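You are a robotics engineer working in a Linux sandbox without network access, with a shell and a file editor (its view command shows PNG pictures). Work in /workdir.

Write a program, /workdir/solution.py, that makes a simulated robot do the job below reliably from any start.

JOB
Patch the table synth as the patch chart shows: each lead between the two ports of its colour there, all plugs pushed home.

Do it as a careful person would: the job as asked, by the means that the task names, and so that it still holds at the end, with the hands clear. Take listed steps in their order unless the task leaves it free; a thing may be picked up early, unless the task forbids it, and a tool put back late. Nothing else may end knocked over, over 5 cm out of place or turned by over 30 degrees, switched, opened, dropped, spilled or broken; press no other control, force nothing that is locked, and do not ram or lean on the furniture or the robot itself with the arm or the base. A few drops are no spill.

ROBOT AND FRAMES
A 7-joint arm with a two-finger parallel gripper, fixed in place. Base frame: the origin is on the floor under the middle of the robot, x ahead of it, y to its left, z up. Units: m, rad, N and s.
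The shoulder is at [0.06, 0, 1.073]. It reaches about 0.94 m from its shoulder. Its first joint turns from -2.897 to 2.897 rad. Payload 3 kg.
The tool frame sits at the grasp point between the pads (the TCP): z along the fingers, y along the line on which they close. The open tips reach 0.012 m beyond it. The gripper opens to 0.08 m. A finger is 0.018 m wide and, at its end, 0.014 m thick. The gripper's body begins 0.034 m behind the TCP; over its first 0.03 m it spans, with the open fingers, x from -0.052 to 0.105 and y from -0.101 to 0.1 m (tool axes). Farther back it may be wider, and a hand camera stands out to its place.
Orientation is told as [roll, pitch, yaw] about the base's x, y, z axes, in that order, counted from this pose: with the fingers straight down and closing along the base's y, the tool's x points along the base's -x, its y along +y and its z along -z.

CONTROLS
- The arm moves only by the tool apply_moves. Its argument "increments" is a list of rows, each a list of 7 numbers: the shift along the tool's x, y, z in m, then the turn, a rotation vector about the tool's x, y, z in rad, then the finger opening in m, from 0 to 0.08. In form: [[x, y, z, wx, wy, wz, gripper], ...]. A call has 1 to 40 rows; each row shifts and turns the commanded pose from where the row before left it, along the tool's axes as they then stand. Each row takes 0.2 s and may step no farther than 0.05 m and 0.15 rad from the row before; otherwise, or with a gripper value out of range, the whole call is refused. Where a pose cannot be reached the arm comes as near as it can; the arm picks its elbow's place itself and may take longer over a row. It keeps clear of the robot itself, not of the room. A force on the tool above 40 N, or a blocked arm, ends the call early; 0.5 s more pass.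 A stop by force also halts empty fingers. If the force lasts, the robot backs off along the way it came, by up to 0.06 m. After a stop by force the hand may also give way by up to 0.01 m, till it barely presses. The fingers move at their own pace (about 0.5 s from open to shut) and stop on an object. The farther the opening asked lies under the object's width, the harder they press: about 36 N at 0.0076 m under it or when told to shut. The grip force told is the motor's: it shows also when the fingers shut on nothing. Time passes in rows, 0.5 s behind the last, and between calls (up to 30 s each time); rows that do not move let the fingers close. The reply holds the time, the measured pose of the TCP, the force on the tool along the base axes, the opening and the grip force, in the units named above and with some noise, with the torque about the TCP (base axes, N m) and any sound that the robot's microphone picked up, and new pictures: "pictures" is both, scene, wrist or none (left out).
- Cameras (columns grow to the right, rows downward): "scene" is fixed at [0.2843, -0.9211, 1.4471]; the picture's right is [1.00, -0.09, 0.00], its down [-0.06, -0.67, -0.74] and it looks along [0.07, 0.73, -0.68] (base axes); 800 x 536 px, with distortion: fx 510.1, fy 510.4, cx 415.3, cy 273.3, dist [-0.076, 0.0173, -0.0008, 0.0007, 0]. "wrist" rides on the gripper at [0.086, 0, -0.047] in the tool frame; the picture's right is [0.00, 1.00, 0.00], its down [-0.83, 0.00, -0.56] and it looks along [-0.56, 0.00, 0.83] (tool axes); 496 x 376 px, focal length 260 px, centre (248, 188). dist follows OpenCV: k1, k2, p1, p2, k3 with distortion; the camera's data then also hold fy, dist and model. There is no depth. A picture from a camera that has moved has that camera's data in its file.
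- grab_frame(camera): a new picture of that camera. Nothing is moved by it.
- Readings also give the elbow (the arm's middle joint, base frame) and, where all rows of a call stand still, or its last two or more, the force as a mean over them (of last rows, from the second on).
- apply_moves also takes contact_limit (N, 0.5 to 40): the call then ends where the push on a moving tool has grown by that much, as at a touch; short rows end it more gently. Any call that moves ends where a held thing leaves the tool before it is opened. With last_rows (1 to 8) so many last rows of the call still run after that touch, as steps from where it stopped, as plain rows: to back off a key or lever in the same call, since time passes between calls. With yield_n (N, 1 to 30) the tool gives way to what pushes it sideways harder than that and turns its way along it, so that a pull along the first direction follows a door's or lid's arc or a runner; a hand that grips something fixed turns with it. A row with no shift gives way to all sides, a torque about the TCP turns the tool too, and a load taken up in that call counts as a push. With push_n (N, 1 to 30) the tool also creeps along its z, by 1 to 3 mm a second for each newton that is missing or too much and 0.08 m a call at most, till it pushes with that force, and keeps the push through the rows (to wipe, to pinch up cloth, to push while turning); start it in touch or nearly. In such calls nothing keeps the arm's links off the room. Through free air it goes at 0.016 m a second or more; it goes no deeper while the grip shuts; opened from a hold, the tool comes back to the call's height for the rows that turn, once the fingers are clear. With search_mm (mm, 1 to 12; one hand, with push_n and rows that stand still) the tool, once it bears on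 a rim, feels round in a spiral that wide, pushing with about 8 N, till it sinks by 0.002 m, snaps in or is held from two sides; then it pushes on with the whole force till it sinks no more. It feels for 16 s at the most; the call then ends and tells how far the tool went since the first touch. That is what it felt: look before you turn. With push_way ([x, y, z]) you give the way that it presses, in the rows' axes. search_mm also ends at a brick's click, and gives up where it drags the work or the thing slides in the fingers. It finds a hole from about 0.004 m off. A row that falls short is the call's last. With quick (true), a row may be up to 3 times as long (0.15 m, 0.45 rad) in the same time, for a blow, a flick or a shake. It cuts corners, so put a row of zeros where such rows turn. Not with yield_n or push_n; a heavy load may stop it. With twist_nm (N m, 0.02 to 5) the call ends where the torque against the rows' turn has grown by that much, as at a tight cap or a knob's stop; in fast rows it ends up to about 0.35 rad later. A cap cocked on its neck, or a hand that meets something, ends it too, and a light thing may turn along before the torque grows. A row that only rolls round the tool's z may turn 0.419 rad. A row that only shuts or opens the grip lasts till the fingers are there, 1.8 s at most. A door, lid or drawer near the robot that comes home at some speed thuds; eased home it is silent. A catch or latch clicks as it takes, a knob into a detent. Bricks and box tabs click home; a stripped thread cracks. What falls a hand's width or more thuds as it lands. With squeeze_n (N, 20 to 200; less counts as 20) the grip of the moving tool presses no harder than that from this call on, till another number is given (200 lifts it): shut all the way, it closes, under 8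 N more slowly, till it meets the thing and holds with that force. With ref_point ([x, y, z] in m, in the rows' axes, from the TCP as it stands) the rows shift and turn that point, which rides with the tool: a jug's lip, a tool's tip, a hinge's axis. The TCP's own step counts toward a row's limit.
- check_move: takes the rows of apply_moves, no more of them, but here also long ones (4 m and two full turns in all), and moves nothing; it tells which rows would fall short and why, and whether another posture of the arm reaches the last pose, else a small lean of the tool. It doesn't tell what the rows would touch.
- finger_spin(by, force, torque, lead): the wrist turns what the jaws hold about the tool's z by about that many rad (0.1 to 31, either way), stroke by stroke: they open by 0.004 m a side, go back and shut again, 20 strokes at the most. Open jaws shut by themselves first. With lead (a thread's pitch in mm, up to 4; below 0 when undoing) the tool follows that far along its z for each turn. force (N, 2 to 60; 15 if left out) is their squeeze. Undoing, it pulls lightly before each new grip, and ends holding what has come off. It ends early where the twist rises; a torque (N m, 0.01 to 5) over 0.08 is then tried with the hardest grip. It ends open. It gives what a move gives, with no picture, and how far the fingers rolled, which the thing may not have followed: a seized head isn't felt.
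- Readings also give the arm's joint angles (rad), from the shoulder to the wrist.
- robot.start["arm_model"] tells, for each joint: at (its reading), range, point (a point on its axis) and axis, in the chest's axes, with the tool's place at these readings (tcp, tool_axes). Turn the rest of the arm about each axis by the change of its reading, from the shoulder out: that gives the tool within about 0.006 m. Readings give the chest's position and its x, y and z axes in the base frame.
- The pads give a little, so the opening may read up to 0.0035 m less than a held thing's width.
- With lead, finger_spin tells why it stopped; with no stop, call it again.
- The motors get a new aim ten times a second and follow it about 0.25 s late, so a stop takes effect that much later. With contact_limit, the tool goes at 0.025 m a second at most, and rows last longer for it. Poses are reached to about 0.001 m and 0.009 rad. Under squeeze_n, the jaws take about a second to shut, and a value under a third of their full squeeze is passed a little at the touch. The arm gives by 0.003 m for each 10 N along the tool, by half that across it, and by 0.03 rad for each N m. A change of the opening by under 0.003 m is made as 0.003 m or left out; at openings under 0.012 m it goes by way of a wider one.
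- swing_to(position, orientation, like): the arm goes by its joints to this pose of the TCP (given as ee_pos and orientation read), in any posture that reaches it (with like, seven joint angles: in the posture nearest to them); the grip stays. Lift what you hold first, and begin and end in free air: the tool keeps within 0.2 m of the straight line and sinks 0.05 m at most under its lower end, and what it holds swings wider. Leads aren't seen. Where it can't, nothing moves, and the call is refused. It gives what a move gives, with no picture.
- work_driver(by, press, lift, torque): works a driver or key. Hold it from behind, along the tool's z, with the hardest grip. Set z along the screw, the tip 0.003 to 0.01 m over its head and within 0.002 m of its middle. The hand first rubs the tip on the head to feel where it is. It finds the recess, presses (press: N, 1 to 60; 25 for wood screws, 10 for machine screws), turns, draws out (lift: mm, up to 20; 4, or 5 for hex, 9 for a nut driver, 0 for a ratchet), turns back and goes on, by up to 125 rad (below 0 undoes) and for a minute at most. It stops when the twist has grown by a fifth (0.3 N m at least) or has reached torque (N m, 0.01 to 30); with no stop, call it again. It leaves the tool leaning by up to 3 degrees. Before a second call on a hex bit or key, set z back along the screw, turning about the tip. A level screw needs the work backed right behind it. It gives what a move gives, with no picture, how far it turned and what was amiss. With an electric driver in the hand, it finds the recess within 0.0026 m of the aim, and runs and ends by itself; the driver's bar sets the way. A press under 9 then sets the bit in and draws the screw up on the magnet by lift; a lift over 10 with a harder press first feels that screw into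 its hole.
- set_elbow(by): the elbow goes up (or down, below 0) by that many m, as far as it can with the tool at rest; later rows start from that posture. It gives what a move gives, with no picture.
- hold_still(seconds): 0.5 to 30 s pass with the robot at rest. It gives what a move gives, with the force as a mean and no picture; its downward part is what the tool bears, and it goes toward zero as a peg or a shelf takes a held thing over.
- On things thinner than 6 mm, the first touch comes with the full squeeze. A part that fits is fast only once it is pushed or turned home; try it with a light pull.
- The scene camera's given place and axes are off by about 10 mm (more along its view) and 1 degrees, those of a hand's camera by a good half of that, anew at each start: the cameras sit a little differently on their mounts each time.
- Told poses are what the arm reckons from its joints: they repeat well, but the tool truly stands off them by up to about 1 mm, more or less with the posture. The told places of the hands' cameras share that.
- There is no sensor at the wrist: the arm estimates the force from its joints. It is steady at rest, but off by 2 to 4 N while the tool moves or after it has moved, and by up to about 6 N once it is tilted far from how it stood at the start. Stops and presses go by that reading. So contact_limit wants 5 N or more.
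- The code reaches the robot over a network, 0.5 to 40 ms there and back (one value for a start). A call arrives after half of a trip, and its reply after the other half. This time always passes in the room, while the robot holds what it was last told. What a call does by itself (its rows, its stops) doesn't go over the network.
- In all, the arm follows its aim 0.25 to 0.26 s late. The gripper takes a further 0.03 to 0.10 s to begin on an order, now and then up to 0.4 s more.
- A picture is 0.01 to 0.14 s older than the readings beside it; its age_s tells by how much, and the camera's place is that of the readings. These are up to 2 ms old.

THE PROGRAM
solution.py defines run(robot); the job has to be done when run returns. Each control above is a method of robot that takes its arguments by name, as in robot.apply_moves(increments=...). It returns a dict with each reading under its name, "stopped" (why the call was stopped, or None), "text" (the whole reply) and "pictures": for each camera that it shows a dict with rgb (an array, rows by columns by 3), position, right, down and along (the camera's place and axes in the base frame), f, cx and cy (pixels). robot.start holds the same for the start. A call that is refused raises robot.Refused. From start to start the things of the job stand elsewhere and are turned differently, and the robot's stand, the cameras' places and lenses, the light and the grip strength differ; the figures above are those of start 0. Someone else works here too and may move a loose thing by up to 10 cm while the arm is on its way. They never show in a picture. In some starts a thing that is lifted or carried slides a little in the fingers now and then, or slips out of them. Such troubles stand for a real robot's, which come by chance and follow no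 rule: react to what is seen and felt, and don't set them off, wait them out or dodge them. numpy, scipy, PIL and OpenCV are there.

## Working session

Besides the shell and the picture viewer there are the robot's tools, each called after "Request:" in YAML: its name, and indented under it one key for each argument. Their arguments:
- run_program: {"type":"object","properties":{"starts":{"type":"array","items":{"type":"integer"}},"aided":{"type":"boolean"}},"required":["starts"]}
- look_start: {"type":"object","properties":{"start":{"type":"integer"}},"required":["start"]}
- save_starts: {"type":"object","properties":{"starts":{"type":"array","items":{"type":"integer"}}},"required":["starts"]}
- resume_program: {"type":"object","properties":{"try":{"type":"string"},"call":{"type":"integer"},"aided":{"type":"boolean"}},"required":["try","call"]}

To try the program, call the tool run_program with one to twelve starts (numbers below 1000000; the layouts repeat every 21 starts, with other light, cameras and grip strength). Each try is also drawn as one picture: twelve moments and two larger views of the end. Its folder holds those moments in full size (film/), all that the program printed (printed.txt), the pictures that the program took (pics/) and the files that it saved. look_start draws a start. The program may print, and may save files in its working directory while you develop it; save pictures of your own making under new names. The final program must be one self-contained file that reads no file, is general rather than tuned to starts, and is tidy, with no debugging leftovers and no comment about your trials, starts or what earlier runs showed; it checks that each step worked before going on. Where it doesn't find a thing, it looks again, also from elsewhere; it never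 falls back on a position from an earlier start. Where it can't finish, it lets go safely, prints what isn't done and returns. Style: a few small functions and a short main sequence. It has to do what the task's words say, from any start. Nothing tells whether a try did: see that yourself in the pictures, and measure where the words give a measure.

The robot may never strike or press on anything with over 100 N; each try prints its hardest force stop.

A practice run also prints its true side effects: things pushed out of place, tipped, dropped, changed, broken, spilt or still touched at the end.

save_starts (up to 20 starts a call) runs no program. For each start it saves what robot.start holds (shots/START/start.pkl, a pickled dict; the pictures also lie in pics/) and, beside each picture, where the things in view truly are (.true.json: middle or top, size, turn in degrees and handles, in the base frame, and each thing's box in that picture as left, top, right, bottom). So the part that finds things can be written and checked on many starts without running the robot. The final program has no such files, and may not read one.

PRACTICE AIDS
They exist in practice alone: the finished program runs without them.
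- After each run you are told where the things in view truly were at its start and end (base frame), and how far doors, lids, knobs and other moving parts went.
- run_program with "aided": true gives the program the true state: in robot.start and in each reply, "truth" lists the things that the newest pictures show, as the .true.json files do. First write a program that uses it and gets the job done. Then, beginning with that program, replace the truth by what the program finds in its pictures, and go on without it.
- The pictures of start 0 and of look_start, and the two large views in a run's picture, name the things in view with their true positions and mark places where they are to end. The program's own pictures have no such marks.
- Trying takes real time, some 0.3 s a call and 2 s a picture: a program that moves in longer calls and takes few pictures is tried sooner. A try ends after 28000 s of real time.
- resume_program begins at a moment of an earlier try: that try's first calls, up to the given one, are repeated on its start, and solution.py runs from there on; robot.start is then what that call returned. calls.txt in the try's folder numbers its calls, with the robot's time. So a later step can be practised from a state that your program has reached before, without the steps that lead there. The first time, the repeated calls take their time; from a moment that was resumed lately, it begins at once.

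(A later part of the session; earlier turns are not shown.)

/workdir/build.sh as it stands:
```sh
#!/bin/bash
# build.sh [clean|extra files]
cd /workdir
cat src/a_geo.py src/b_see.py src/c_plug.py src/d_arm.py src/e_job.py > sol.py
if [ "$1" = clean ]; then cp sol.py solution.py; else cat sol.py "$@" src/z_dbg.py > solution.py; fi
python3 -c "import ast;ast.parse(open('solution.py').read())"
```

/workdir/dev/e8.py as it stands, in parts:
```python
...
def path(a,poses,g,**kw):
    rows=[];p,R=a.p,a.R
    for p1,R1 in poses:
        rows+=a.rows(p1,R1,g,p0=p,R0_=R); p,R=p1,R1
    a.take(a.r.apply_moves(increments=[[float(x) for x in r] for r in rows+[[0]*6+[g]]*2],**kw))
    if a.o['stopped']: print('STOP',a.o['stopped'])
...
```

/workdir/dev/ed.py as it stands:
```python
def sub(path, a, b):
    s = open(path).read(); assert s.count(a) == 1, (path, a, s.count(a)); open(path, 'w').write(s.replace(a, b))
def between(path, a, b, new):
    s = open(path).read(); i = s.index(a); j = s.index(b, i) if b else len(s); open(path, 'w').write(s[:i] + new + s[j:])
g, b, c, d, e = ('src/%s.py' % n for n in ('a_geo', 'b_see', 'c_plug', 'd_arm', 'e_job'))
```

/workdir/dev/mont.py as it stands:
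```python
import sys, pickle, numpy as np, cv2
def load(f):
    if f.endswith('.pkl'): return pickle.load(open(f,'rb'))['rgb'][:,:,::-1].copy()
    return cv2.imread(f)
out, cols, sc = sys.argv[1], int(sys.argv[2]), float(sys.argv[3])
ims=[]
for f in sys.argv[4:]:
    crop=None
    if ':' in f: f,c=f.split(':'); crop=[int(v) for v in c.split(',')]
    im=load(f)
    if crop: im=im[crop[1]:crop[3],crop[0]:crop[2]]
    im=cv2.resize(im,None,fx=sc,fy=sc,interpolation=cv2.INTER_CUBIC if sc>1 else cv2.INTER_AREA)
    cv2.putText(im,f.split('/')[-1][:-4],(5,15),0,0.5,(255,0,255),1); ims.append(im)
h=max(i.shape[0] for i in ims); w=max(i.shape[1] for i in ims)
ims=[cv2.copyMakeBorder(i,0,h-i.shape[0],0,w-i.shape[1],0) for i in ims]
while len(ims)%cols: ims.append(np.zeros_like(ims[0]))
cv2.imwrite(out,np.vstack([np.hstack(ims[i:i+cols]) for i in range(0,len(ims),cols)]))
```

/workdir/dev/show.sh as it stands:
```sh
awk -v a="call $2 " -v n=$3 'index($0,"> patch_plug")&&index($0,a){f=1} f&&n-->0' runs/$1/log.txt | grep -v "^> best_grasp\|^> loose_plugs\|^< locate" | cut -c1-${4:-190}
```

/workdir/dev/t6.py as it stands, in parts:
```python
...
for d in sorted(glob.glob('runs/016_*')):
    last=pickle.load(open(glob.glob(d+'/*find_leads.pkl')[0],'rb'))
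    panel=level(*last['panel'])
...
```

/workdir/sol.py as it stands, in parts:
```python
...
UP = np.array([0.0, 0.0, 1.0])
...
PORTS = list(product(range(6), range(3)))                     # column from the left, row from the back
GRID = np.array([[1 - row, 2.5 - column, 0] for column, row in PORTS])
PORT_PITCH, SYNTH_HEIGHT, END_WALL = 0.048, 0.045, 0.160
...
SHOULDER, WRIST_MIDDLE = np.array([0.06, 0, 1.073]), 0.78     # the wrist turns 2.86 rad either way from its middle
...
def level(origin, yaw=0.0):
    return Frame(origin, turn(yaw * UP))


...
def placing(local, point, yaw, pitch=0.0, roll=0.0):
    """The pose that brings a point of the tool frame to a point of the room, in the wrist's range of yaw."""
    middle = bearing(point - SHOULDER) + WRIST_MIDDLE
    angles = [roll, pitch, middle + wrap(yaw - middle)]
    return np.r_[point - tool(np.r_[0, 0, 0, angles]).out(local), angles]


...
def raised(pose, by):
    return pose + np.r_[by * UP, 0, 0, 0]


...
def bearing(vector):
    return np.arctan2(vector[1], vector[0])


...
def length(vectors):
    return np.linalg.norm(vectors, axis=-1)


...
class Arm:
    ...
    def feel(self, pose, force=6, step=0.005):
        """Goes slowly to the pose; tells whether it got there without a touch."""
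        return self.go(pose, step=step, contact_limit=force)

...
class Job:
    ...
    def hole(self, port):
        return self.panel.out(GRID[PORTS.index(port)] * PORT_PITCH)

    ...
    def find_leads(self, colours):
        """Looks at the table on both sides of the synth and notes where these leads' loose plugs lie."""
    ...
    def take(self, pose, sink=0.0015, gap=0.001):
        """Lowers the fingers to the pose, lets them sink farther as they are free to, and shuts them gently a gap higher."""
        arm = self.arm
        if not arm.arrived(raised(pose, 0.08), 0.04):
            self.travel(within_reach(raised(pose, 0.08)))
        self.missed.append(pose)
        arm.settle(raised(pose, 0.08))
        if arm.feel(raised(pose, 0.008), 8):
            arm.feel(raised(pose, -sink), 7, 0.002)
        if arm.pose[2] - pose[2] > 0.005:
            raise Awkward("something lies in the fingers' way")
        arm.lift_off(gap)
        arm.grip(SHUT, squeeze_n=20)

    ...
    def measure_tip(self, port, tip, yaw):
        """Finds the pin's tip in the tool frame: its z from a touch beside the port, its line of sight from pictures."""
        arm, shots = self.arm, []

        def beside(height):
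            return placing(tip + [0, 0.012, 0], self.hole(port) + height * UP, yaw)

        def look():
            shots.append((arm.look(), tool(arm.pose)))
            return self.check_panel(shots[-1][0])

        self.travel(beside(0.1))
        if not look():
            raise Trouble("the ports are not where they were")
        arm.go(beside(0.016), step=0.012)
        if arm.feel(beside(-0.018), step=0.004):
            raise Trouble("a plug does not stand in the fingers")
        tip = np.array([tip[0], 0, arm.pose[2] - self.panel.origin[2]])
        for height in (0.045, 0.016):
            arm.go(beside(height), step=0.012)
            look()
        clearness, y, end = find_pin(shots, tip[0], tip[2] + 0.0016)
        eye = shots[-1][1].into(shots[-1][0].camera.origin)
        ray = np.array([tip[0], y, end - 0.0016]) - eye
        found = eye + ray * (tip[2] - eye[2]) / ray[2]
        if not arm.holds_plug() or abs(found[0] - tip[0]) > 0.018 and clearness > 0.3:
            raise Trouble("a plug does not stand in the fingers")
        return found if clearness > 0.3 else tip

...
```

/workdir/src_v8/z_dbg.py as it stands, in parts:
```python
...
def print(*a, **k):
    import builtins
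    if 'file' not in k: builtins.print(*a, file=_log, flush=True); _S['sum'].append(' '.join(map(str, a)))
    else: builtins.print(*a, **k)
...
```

```bash
cd /workdir && awk '/call 253 /{f=1} f{print; n++} n>62{exit}' runs/036_start223/log.txt | tail -n 46 | cut -c1-200; grep -h "'contact_limit': 7" runs/036*/log.txt | wc -l;  grep -h "'contact_limit': 7" runs/036*/log.txt | head -20 | cut -c1-200; grep -h "^> take" runs/036*/log.txt | wc -l
```

```text
> take [[ 0.4669 -0.3715  0.7446 -0.1     0.      2.4935]] call 265 t 643.2 q [-0.518, 0.414, -0.192, 2.32, 0.159, 0.253, -3.091]
   268 {'contact_limit': 7} [0.4673, -0.3715, 0.7452] [-0.101, 0.002, 2.494] F [1.2, 0.1, 0.6] 0.0227  stopped in row 6: the force on the tool changed by as much as was asked; th
< pick [[0.     0.     0.0089], [ 1.  0. -0.]] cpu 4.2
> stand_up [[0.     0.     0.0089], [ 1.  0. -0.]] call 273 t 659.4 q [-0.843, 0.517, 0.089, 2.185, 0.129, 0.456, -3.375]
< stand_up [-0.0059  0.      0.0599] cpu 0.2
> measure_tip [[5, 1], [-0.0059  0.      0.0599], -1.4140] call 282 t 692.3 q [-0.515, 0.272, -0.028, 2.365, 0.016, 0.51, 0.859]
  pic 050_measure_tip
   286 {'contact_limit': 6} [0.3933, -0.2359, 0.8395] [-0.003, 0.003, -1.413] F [1.5, 0.2, 0.7] 0.0129  stopped in row 4: the force on the tool changed by as much as was asked; th
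  pic 051_measure_tip
  pic 052_measure_tip
< find_pin [0.7693, 0.0004, 0.0625] cpu 0.0
< measure_tip [-0.0099  0.0005  0.0659] cpu 0.5
> enter [[5, 1], [-0.0099  0.0005  0.0659], -1.4140, 0.0606] call 291 t 710.9 q [-0.494, 0.098, -0.091, 2.681, 0.019, 0.367, 0.812]
   294 {'contact_limit': 6} [0.4053, -0.2345, 0.8393] [0.0, 0.068, -1.412] F [0.5, 0.7, -1.3] 0.0129  stopped in row 4: the force on the tool changed by as much as was asked; th
   295 {'push_n': 10.0, 'yield_n': 3} [0.406, -0.2365, 0.8388] [0.0, 0.063, -1.414] F [0.1, -1.6, 10.5] 0.0129  None
   300 {'contact_limit': 6} [0.4049, -0.2373, 0.8387] [-0.004, 0.056, -1.414] F [0.6, 0.4, -0.2] 0.0129  stopped in row 4: the force on the tool changed by as much as was asked; th
   301 {'push_n': 10.0, 'yield_n': 3} [0.4057, -0.2389, 0.8383] [-0.007, 0.058, -1.415] F [1.8, -2.5, 8.7] 0.0129  None
   304 {'contact_limit': 6} [0.4055, -0.2316, 0.8378] [-0.005, 0.065, -1.417] F [0.4, -1.1, 0.0] 0.0129  stopped in row 5: the force on the tool changed by as much as was asked; th
   305 {'push_n': 10.0, 'yield_n': 3} [0.4059, -0.2333, 0.837] [-0.005, 0.059, -1.415] F [-0.2, -3.3, 10.3] 0.0129  None
   310 {'contact_limit': 6} [0.403, -0.2349, 0.8363] [0.002, 0.059, -1.419] F [0.5, -0.6, 1.4] 0.0129  stopped in row 5: the force on the tool changed by as much as was asked; th
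   311 {'push_n': 10.0, 'yield_n': 3} [0.4037, -0.236, 0.8355] [-0.003, 0.054, -1.418] F [0.0, -2.9, 9.3] 0.0129  None
< enter True cpu 0.1
> push_home [[5, 1], [-0.0099  0.0005  0.0659]] call 311 t 733.4 q [-0.506, 0.134, -0.091, 2.642, 0.124, 0.408, 0.707]
   312 {'push_n': 14.0, 'yield_n': 3} [0.404, -0.2375, 0.8346] [-0.003, 0.052, -1.418] F [-1.2, -4.1, 12.6] 0.0129  None
   313 {'push_n': 14.0} [0.4043, -0.2427, 0.832] [-0.002, 0.134, -1.414] F [3.1, -3.4, 10.1] 0.0126  None
   314 {'push_n': 14.0, 'yield_n': 3} [0.4034, -0.2416, 0.8227] [-0.005, 0.141, -1.416] F [2.1, -1.8, 2.0] 0.0126  None
   315 {'push_n': 21.0, 'yield_n': 3} [0.4037, -0.2439, 0.8069] [-0.002, 0.14, -1.415] F [0.7, -3.1, 6.7] 0.0126  None
   316 {'push_n': 25.7, 'yield_n': 3} [0.4046, -0.2479, 0.7939] [0.012, 0.157, -1.422] F [2.9, -1.7, 16.2] 0.0123  None
   317 {} [0.4047, -0.2478, 0.7937] [0.013, 0.151, -1.422] F [4.9, -5.2, 8.5] 0.0123  None
> pull_out [[5, 1], [-0.0099  0.0005  0.0659]] call 317 t 742.0 q [-0.593, 0.29, -0.028, 2.553, 0.316, 0.415, 0.506]
> twist [[5, 1], -9] call 317 t 742.0 q [-0.593, 0.29, -0.028, 2.553, 0.316, 0.415, 0.506]
   318 {'push_n': 9.0} [0.404, -0.2458, 0.8395] [-0.002, 0.15, -1.419] F [-0.7, 0.5, -1.4] 0.0123  None
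< pull_out True cpu 0.0
> measure_tip [[5, 1], [-0.0059  0.      0.0599], -1.4140] call 318 t 746.8 q [-0.538, 0.15, -0.093, 2.576, 0.236, 0.536, 0.579]
  pic 053_measure_tip
! measure_tip: a plug does not stand in the fingers
! patch_plug: a plug does not stand in the fingers
green a plug does not stand in the fingers
> recover [green] call 322 t 757.0 q [-0.532, 0.176, -0.073, 2.691, 0.038, 0.271, 0.77]
> put_down [green] call 322 t 757.0 q [-0.532, 0.176, -0.073, 2.691, 0.038, 0.271, 0.77]
  landing (3, 1) [ 0.4461 -0.384   0.7286]
> come_free [] call 334 t 789.3 q [-0.379, 0.67, -0.508, 2.115, -1.695, -0.028, -0.822]
> track_synth [] call 336 t 801.4 q [-1.047, 0.059, 0.258, 2.112, -0.016, 0.97, -2.58]
  pic 054_track_synth
> check_ports [] call 338 t 806.3 q [-1.007, -0.346, 0.73, 2.482, 0.037, 1.278, -0.52]
  pic 055_check_ports
70
   36 {'contact_limit': 7} [0.465, 0.0417, 0.7454] [0.001, 0.347, 1.555] F [-1.3, -0.6, 1.1] 0.023  stopped in row 6: the force on the tool changed by as much as was asked; th
   84 {'contact_limit': 7} [0.5001, 0.0824, 0.7431] [-0.002, -0.002, 1.072] F [-2.0, -1.0, 6.0] 0.0229  None
   126 {'contact_limit': 7} [0.4771, -0.5062, 0.7478] [0.096, 0.354, -1.67] F [0.3, 1.0, 0.7] 0.023  stopped in row 6: the force on the tool changed by as much as was asked; th
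   172 {'contact_limit': 7} [0.5047, 0.1004, 0.7443] [0.0, 0.342, -1.41] F [-0.2, 0.4, -0.1] 0.0278  stopped in row 6: the force on the tool changed by as much as was asked; th
   219 {'contact_limit': 7} [0.4453, -0.4895, 0.7456] [0.002, 0.351, -1.581] F [0.6, -0.2, 0.6] 0.0229  stopped in row 6: the force on the tool changed by as much as was asked; th
   269 {'contact_limit': 7} [0.4433, -0.4969, 0.7457] [0.001, 0.353, 1.653] F [-1.3, 0.8, 1.8] 0.0228  stopped in row 6: the force on the tool changed by as much as was asked; th
   313 {'contact_limit': 7} [0.3364, -0.4575, 0.7454] [-0.002, 0.352, -1.258] F [-1.3, 0.4, 0.7] 0.0227  stopped in row 6: the force on the tool changed by as much as was asked; th
   360 {'contact_limit': 7} [0.5043, 0.0798, 0.7455] [0.005, 0.353, -1.304] F [0.2, 0.8, -0.3] 0.0278  stopped in row 6: the force on the tool changed by as much as was asked; th
   404 {'contact_limit': 7} [0.5901, -0.0343, 0.7455] [-0.002, 0.351, 1.253] F [-3.2, 2.4, 6.6] 0.0226  None
   500 {'contact_limit': 7} [0.3449, 0.0447, 0.7476] [0.106, 0.346, 1.62] F [-2.0, 1.5, 0.8] 0.023  stopped in row 6: the force on the tool changed by as much as was asked; th
   547 {'contact_limit': 7} [0.4376, -0.4724, 0.7457] [0.0, 0.349, 1.979] F [-0.5, 1.7, 1.9] 0.023  stopped in row 6: the force on the tool changed by as much as was asked; th
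   595 {'contact_limit': 7} [0.4192, 0.0466, 0.7453] [-0.002, 0.345, 1.838] F [-2.1, 0.0, 7.6] 0.0227  None
   208 {'contact_limit': 7} [0.4546, -0.5249, 0.745] [-0.002, 0.351, 1.571] F [0.7, 2.4, 5.4] 0.0228  None
   441 {'contact_limit': 7} [0.33, 0.0533, 0.7446] [0.002, 0.353, -0.171] F [0.1, -0.1, 1.0] 0.0228  stopped in row 7: the force on the tool changed by as much as was asked; th
   490 {'contact_limit': 7} [0.4329, -0.5149, 0.7452] [-0.003, 0.349, 1.003] F [0.2, 0.7, 5.2] 0.0232  None
   535 {'contact_limit': 7} [0.3515, -0.4871, 0.7447] [0.0, 0.352, -1.72] F [-0.7, 0.1, -0.6] 0.023  stopped in row 6: the force on the tool changed by as much as was asked; th
   657 {'contact_limit': 7} [0.4348, 0.0386, 0.7428] [-0.003, -0.004, 0.824] F [1.4, 0.6, 0.2] 0.014  stopped in row 7: the force on the tool changed by as much as was asked; th
   704 {'contact_limit': 7} [0.4556, 0.0444, 0.7448] [0.005, 0.347, 0.495] F [0.2, 0.7, 0.9] 0.0223  stopped in row 6: the force on the tool changed by as much as was asked; th
   749 {'contact_limit': 7} [0.4856, 0.0414, 0.745] [-0.004, 0.351, -0.963] F [0.7, 0.0, -1.0] 0.0228  stopped in row 6: the force on the tool changed by as much as was asked; th
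   85 {'contact_limit': 7} [0.3239, 0.4218, 0.7423] [0.0, 0.006, 1.733] F [-0.6, -1.5, 3.1] 0.0231  stopped in row 7: the force on the tool changed by as much as was asked; th
173
```

```bash
cd /workdir && bash dev/show.sh 036_start223 524 50 200 | tail -n 28; grep -h "  reach" runs/03[256]*/log.txt | grep -v swing_to | cut -c1-220; python3 - <<'EOF'
import glob,re,pickle,numpy as np
import sys; sys.path.insert(0,'.')
from sol import *
out={}
for d in sorted(glob.glob('runs/0[23]*')):
    f=sorted(glob.glob(d+'/*find_leads.pkl'))
    if not f: continue
    p=pickle.load(open(f[0],'rb')); pa=level(*p['panel'])
    r=[length((pa.out(GRID[PORTS.index(q)]*PORT_PITCH)-SHOULDER)[:2]) for q in ((1,2),(4,2))]
    s=int(d.split('start')[1]); out.setdefault(s%21,set()).add((s,round(float(min(r)),3)))
for k in sorted(out): print(k,sorted(out[k]))
EOF
```

```text
> measure_tip [[1, 2], [-0.0059  0.      0.0599], -1.4050] call 552 t 1350.6 q [-0.428, 0.274, -0.11, 2.363, 0.073, 0.511, 0.806]
  pic 102_measure_tip
   556 {'contact_limit': 6} [0.3155, -0.054, 0.8424] [0.0, 0.0, -1.403] F [1.5, 0.0, -1.6] 0.0126  stopped in row 4: the force on the tool changed by as much as was asked; th
  pic 103_measure_tip
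  pic 104_measure_tip
< find_pin [1.4177, 0.0006, 0.0715] cpu 0.0
< measure_tip [-0.0051  0.0006  0.0688] cpu 0.6
> enter [[1, 2], [-0.0051  0.0006  0.0688], -1.4050, -0.0122] call 561 t 1377.1 q [-1.257, -1.29, 1.604, 2.986, 1.562, 1.293, 0.307]
   565 {'contact_limit': 6} [0.3263, -0.0526, 0.8311] [0.005, -0.012, -1.406] F [2.6, 0.1, 0.1] 0.0126  stopped in row 7: the force on the tool changed by as much as was asked; th
< enter True cpu 0.0
> push_home [[1, 2], [-0.0051  0.0006  0.0688]] call 565 t 1381.7 q [-1.258, -1.286, 1.672, 2.986, 1.627, 1.26, 0.309]
   566 {'push_n': 14.0, 'yield_n': 3} [0.3265, -0.0524, 0.8306] [0.005, -0.014, -1.407] F [0.3, 3.6, 14.4] 0.0126  None
   567 {'push_n': 14.0} [0.3268, -0.0536, 0.8311] [0.0, 0.073, -1.405] F [-3.5, 13.9, 14.6] 0.0126  None
   568 {'push_n': 14.0, 'yield_n': 3} [0.3264, -0.0531, 0.8296] [0.0, 0.066, -1.405] F [-0.2, 3.5, 13.6] 0.0126  None
   569 {'push_n': 14.0, 'yield_n': 3} [0.3263, -0.0528, 0.829] [0.001, 0.066, -1.405] F [2.5, 3.0, 13.9] 0.0126  None
   570 {'push_n': 14.0} [0.3257, -0.048, 0.8237] [0.007, -0.098, -1.409] F [5.1, -8.2, 16.1] 0.0126  None
   571 {'push_n': 29.0, 'yield_n': 3} [0.3262, -0.0486, 0.8159] [0.009, -0.094, -1.407] F [2.8, -2.4, 15.6] 0.0126  None
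   572 {'push_n': 29.0, 'yield_n': 3} [0.3261, -0.0487, 0.8095] [0.009, -0.098, -1.408] F [2.0, 0.0, 25.7] 0.0126 snap None
   573 {} [0.3261, -0.0488, 0.8095] [0.007, -0.098, -1.408] F [3.1, -3.0, 14.9] 0.0126  None
> come_free [] call 575 t 1397.2 q [-1.11, -1.304, 1.545, 3.026, 1.484, 1.223, 0.426]
> patch_plug [red] call 576 t 1404.5 q [-1.227, -1.391, 0.918, 2.829, 0.895, 1.585, 0.426]
  reach 578 swing_to [-0.183, -0.44, 0.007, 2.182, 0.0, 1.401, -0.778] ]
> pick [red] call 578 t 1412.9 q [-0.183, -0.44, 0.007, 2.182, 0.0, 1.401, -0.778]
> locate [red] call 578 t 1412.9 q [-0.183, -0.44, 0.007, 2.182, 0.0, 1.401, -0.778]
  pic 105_locate
  pic 106_locate
< loose_plugs [[0.9829, [0.4667 0.1293 0.7356 4.775  0.    ]], [0.9807, [0.4992 0.1287 0.7356 4.8777 0.    ]]] cpu 2.7
< best_grasp [[0.501  0.1331 0.7445 0.     0.35   1.7361], 0.0230, [0.4992 0.1287 0.7356 4.8777 0.    ], [[-0.003   0.      0.0083], [ 0.9394 -0.      0.3429]]] cpu 0.4
  reach 181 apply_moves [2.861, -0.679, -2.168, 2.272, -0.956, 0.695, 2.07] out of reach, approached as far as the arm can: row 3 (row 3: joint 1, 7 at its end (1 is at the shoulder); short by 0.0 m and 0.0 rad)
  reach 182 apply_moves [2.861, -0.679, -2.169, 2.274, -0.96, 0.691, 2.072] out of reach, approached as far as the arm can: row 1 (row 1: joint 1, 7 at its end (1 is at the shoulder); short by 0.0 m and 0.0 rad)
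  reach 183 apply_moves [2.866, -0.7, -2.176, 2.265, -0.988, 0.698, 2.058] out of reach, approached as far as the arm can: row 5 (row 5: joint 1, 7 at its end (1 is at the shoulder); short by 0.0 m and 0.07 rad)
  reach 184 apply_moves [2.864, -0.702, -2.178, 2.267, -0.993, 0.691, 2.059] out of reach, approached as far as the arm can: row 1 (row 1: joint 1, 7 at its end (1 is at the shoulder); short by 0.0 m and 0.0 rad)
  reach 185 apply_moves [2.854, -0.74, -2.173, 2.26, -1.047, 0.702, 2.07] out of reach, approached as far as the arm can: row 6 (row 6: joint 1, 7 at its end (1 is at the shoulder); short by 0.0 m and 0.07 rad)
  reach 278 apply_moves [2.857, 0.661, -2.375, 2.543, 0.476, 1.161, 0.415] out of reach, approached as far as the arm can: row 6 (row 6: the arm would meet the robot's body; short by 0.007 m and 0.122 rad)
  reach 470 apply_moves [2.861, 0.679, -2.442, 2.581, 0.461, 1.152, 0.346] out of reach, approached as far as the arm can: row 5 (row 5: the arm would meet the robot's body; short by 0.005 m and 0.087 rad)
  reach 342 apply_moves [0.618, 1.134, 0.03, 0.564, -0.127, 1.99, -0.201] out of reach, approached as far as the arm can: row 25 (row 25: the arm is stretched; short by 0.008 m and 0.122 rad)
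  reach 465 apply_moves [0.62, -1.19, -1.091, 3.033, -1.058, 1.244, 1.927] out of reach, approached as far as the arm can: row 1 (row 1: the arm would meet the robot's body; short by 0.009 m and 0.0 rad)
  reach 466 apply_moves [0.618, -1.192, -1.091, 3.033, -1.058, 1.244, 1.927] out of reach, approached as far as the arm can: row 1 (row 1: the arm would meet the robot's body; short by 0.004 m and 0.0 rad)
0 [(0, 0.341), (63, 0.341), (210, 0.34)]
1 [(22, 0.359), (64, 0.358)]
2 [(44, 0.347), (65, 0.347)]
3 [(45, 0.3), (66, 0.3), (213, 0.301)]
4 [(46, 0.421), (46, 0.422), (88, 0.421)]
5 [(5, 0.411), (47, 0.411)]
6 [(48, 0.366), (69, 0.366), (216, 0.366)]
7 [(49, 0.413), (133, 0.414), (217, 0.414)]
8 [(50, 0.361), (71, 0.36)]
9 [(9, 0.43), (51, 0.43)]
10 [(10, 0.409), (52, 0.409), (220, 0.41)]
11 [(53, 0.337), (74, 0.338)]
12 [(54, 0.41), (222, 0.41)]
13 [(55, 0.276), (223, 0.276)]
14 [(14, 0.349), (56, 0.349), (224, 0.348)]
15 [(57, 0.289), (225, 0.289)]
16 [(58, 0.324), (79, 0.324)]
17 [(59, 0.348), (80, 0.347)]
18 [(60, 0.324), (228, 0.323)]
19 [(61, 0.358), (229, 0.359)]
20 [(62, 0.338), (230, 0.339)]
```

```bash
cd /workdir && python3 dev/mont.py v/a.png 3 1.0 runs/036_start216/080* runs/036_start216/081* runs/036_start216/108* runs/036_start223/050* runs/036_start223/052* runs/036_start223/053*
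```

```text
(no output)
```

View /workdir/v/a.png

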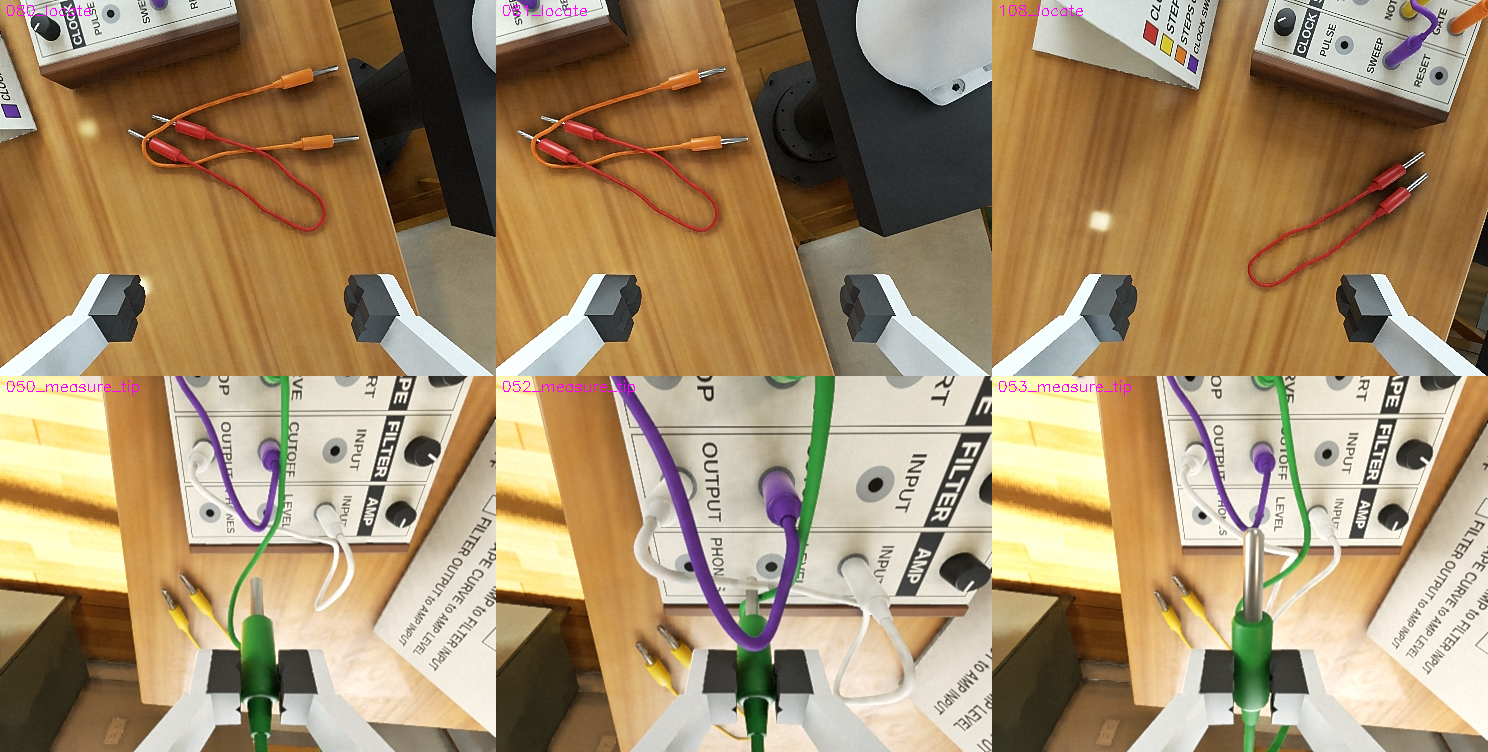

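```bash
cd /workdir && python3 - <<'EOF'
import sys; sys.path.insert(0,'dev')
from ed import *
sub(e,"arm.feel(raised(pose, -sink), 7, 0.002)","arm.feel(raised(pose, -sink), 7, 0.001)")
sub(e,"""        arm, shots = self.arm, []

        def beside(height):
            return placing(tip + [0, 0.012, 0], self.hole(port) + height * UP, yaw)
""","""        arm, shots = self.arm, []
        toward_robot = np.copysign(0.012, np.sin(yaw - bearing(self.hole(port) - SHOULDER)))

        def beside(height):
            return placing(tip + [0, toward_robot, 0], self.hole(port) + height * UP, yaw)
""")
EOF
./build.sh clean; awk 'length>125{print FILENAME":"FNR": "length": "$0}' src/[a-e]*.py; awk 'length>120' sol.py | wc -l
python3 - <<'EOF'
import ast,collections
s=open('/workdir/sol.py').read(); t=ast.parse(s)
use=collections.Counter()
for n in ast.walk(t):
    if isinstance(n,ast.Name) and isinstance(n.ctx,ast.Load): use[n.id]+=1
    if isinstance(n,ast.Attribute) and isinstance(n.ctx,ast.Load): use[n.attr]+=1
for n in ast.walk(t):
    if isinstance(n,(ast.FunctionDef,ast.ClassDef)) and not use[n.name] and not n.name.startswith('__'): print('unused',n.name)
    if isinstance(n,ast.FunctionDef):
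        st={x.id for x in ast.walk(n) if isinstance(x,ast.Name) and isinstance(x.ctx,ast.Store)}|{a.arg for a in n.args.args}
        ld={x.id for x in ast.walk(n) if isinstance(x,ast.Name) and isinstance(x.ctx,ast.Load)}
        if st-ld-{'_'}: print(n.name,st-ld-{'_'})
for n in t.body:
    if isinstance(n,ast.Assign):
        for x in ast.walk(n):
            if isinstance(x,ast.Name) and isinstance(x.ctx,ast.Store) and not use[x.id]: print('unused const',x.id)
EOF
```

```text
src/b_see.py:57: 127:         full, pale = like * ramp(saturation, 0.6, 0.95), like ** 2 * ramp(saturation, 0.15, 0.3) * ramp(brightness, -0.3, -0.1)
src/b_see.py:190: 131:     weights = np.concatenate([np.full(len(part), sign / len(part)) for sign, parts in ((1, inked), (-1, blank)) for part in parts])
src/b_see.py:212: 129:         fits.append([coloured * (1 - hue_gap(hue, colour) / 90) for colour in HUES] + [(1 - coloured) * ramp(outlined, 0, 0.15)])
src/c_plug.py:62: 141:             rise, azimuth, along, across = np.array(list(product(rises, np.arange(16) * np.pi / 8, both(0.003, 0.01), (-0.004, 0, 0.004)))).T
src/c_plug.py:63: 139:             tries = np.c_[middle + heading(azimuth, rise) * along[:, None] + heading(azimuth + np.pi / 2) * across[:, None], azimuth, rise]
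src/d_arm.py:22: 131:             rows += [[*a.into(b.origin), *Rotation.from_matrix(a.axes.T @ b.axes).as_rotvec()] for a, b in zip(frames, frames[1:])]
src/d_arm.py:56: 135:             self.note(self.robot.swing_to(position=point.tolist(), orientation=self.reading["orientation"], like=[*map(float, plain)]))
src/d_arm.py:142: 127:     for plug, flip, pitch, roll, skew in product(plugs, (0, 1), (0.35, 0.17, 0, -0.17), (0, -0.1, 0.1), (0, *both(0.25, 0.5))):
src/d_arm.py:145: 146:         pose = standing(placing(np.zeros(3), point, plug[3] + np.pi * (1 - flip) + skew, pitch, roll), opening, point[2] - BARREL_RADIUS + 0.0015)
src/d_arm.py:161: 126:                 cost += 20 * outline_score(sights, piece[None], BESIDE_CORD)[0] + 4 * ramp(piece[2] - min(floors), 0.02, 0.05)
src/e_job.py:29: 126:         gaps = [np.maximum(low - local, local - high).max(-1) for frame, low, high in boxes for local in [frame.into(points)]]
src/e_job.py:43: 150:             if self.chart is None or all(self.clearance(pose, OPEN) > 0.015 for pose in np.linspace(across[:-1], across[1:], 4)[1:-1].reshape(-1, 6)):
src/e_job.py:160: 126:                 and all(0.02 < gap < (CORD_LENGTH + 0.05 if port in self.patch[colour] else 1) for port, gap in gaps.items()))
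src/e_job.py:172: 139:                 found[colour] = max(found[colour], self.loose_plugs(colour, views), key=lambda fits: sum(score - 0.4 for score, _ in fits))
src/e_job.py:186: 133:             tips = np.array(list(product(np.linspace(-0.009, 0.009, 7), both(*opening / 2 + np.linspace(0.001, 0.015, 7)), [0.005])))
src/e_job.py:200: 138:             cost += 14 * crowding + ramp(room, 0.014, 0.004) + sum(2 * ramp(length((pose - other)[:3]), 0.02, 0) for other in self.missed)
src/e_job.py:201: 135:             cost += 4 * ramp(abs(pose[5] - easy_yaw(pose[5], pose[:3])), 0.25, 0.65) + 2 * ramp(abs(stretch(pose) - 0.475), 0.2, 0.245)
src/e_job.py:276: 136:                 rated.append((abs(x - here[0]) + 0.3 * ramp(room, 0.022, 0.004) + 0.2 * ramp(stretch(poses[-1]), 0.28, 0.21), x, poses))
src/e_job.py:436: 139:             faults = [0.1 * abs(x - lanes.mean()), 0.3 * max(radius - 0.66, 0.38 - radius, 0), max(radius - 0.71, 0), 0.015 * (to != side),
src/e_job.py:480: 136:                 if tugs < 3 and self.clearance(pose, EASED) > 0.005 and not arm.carry(pose, step=0.005, contact_limit=10, squeeze_n=20):
src/e_job.py:491: 139:         parts = [plug[:3] + heading(*plug[3:]) * ahead for plugs in self.loose.values() for plug in plugs for ahead in (-0.01, 0.01, 0.03)]
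40
find_cord {'score'}
unused run
```

```bash
cd /workdir && cp sol.py dev/sol_before.py; awk 'length>120 && length<=125{print FILENAME":"FNR": "length": "$0}' src/[a-e]*.py; python3 -c "import black" ; python3 -c "import yapf"; python3 -c "import autopep8"
```

```text
src/a_geo.py:27: 121: LAID_OUT, TETHER = 0.245, 0.265                               # from a lead's first port to its other plug: laid, at most
src/b_see.py:85: 121:     before, band, behind = (view.sample(view.rgb, lattice(Frame(panel.out([x, 0, 0]), panel.axes), (0.004, 0.13), 0.002))
src/b_see.py:145: 123:         rows = [View(picture, x[4:]).pixel(ports[list(rings)]) - list(rings.values()) for picture, rings in shots if rings]
src/b_see.py:199: 125:     fit, x = max((climb(score, x, [0.005, 0.008, 0.03]) for x in tries[np.argsort(-rough)[:20]]), key=lambda found: found[0])
src/b_see.py:215: 122:     patch = {colour: sorted(PORTS[disc] for disc in pair) for colour, pair in zip([*HUES, "white"], discs.reshape(-1, 2))}
src/c_plug.py:92: 122:     """Where the held pin shows near this z on the plane at this x of the tool frame: its clearness and its end's y and z.
src/d_arm.py:83: 125:         """Presses down (or pulls up) while going slowly to the poses, or else giving way sideways; tells whether it sank."""
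src/d_arm.py:155: 121:     for (piece, floor), flip, pitch, roll in product(zip(pieces, floors), (0, 1), (0, 0.3, -0.3), (0, *both(0.06, 0.3))):
src/e_job.py:56: 121:         """Rises out of the cords' reach by feel; a loop that has caught on a pad is slackened and drawn off sideways."""
src/e_job.py:191: 121:         """The reachable one of (cost, pose, opening, ...) that costs least, with clutter and lack of room counted in."""
src/e_job.py:217: 123:                     return self.best_grasp(plug_grasps([plug for _, plug in self.loose_plugs(colour, views)]), views, 0.13)
src/e_job.py:221: 125:         """Lowers the fingers to the pose, lets them sink farther as they are free to, and shuts them gently a gap higher."""
src/e_job.py:302: 121:         """Finds the pin's tip in the tool frame: its z from a touch beside the port, its line of sight from pictures."""
src/e_job.py:381: 122:         """Twists a plug out of its port, too gently to lift the synth; tells whether it came, and else pushes it back."""
src/e_job.py:443: 125:         """Poses that lift a plug, whose tip hangs so far under the fingers, and lay it on the spot, tail toward the port."""
src/e_job.py:475: 125:             anchor, slack = self.hole(port) + 0.06 * UP, min(TETHER, CORD_LENGTH + 0.04 - hang) if port in self.seated else 1
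src/e_job.py:489: 122:         middle = (ends + [self.hole(port) for port in self.patch[colour] if port in self.seated] + [self.panel.origin])[0]
src/e_job.py:509: 125:         return self.landing(self.patch[colour], self.side_of(self.loose[colour][0]), colour)[0] if self.loose[colour] else -1
src/e_job.py:545: 123:         """Goes through the leads; one that lies awkwardly waits till the others have made room, and is then towed free."""Traceback (most recent call last):
  File "<string>", line 1, in <module>
    import black
ModuleNotFoundError: No module named 'black'
Traceback (most recent call last):
  File "<string>", line 1, in <module>
    import yapf
ModuleNotFoundError: No module named 'yapf'
Traceback (most recent call last):
  File "<string>", line 1, in <module>
    import autopep8
ModuleNotFoundError: No module named 'autopep8'
```

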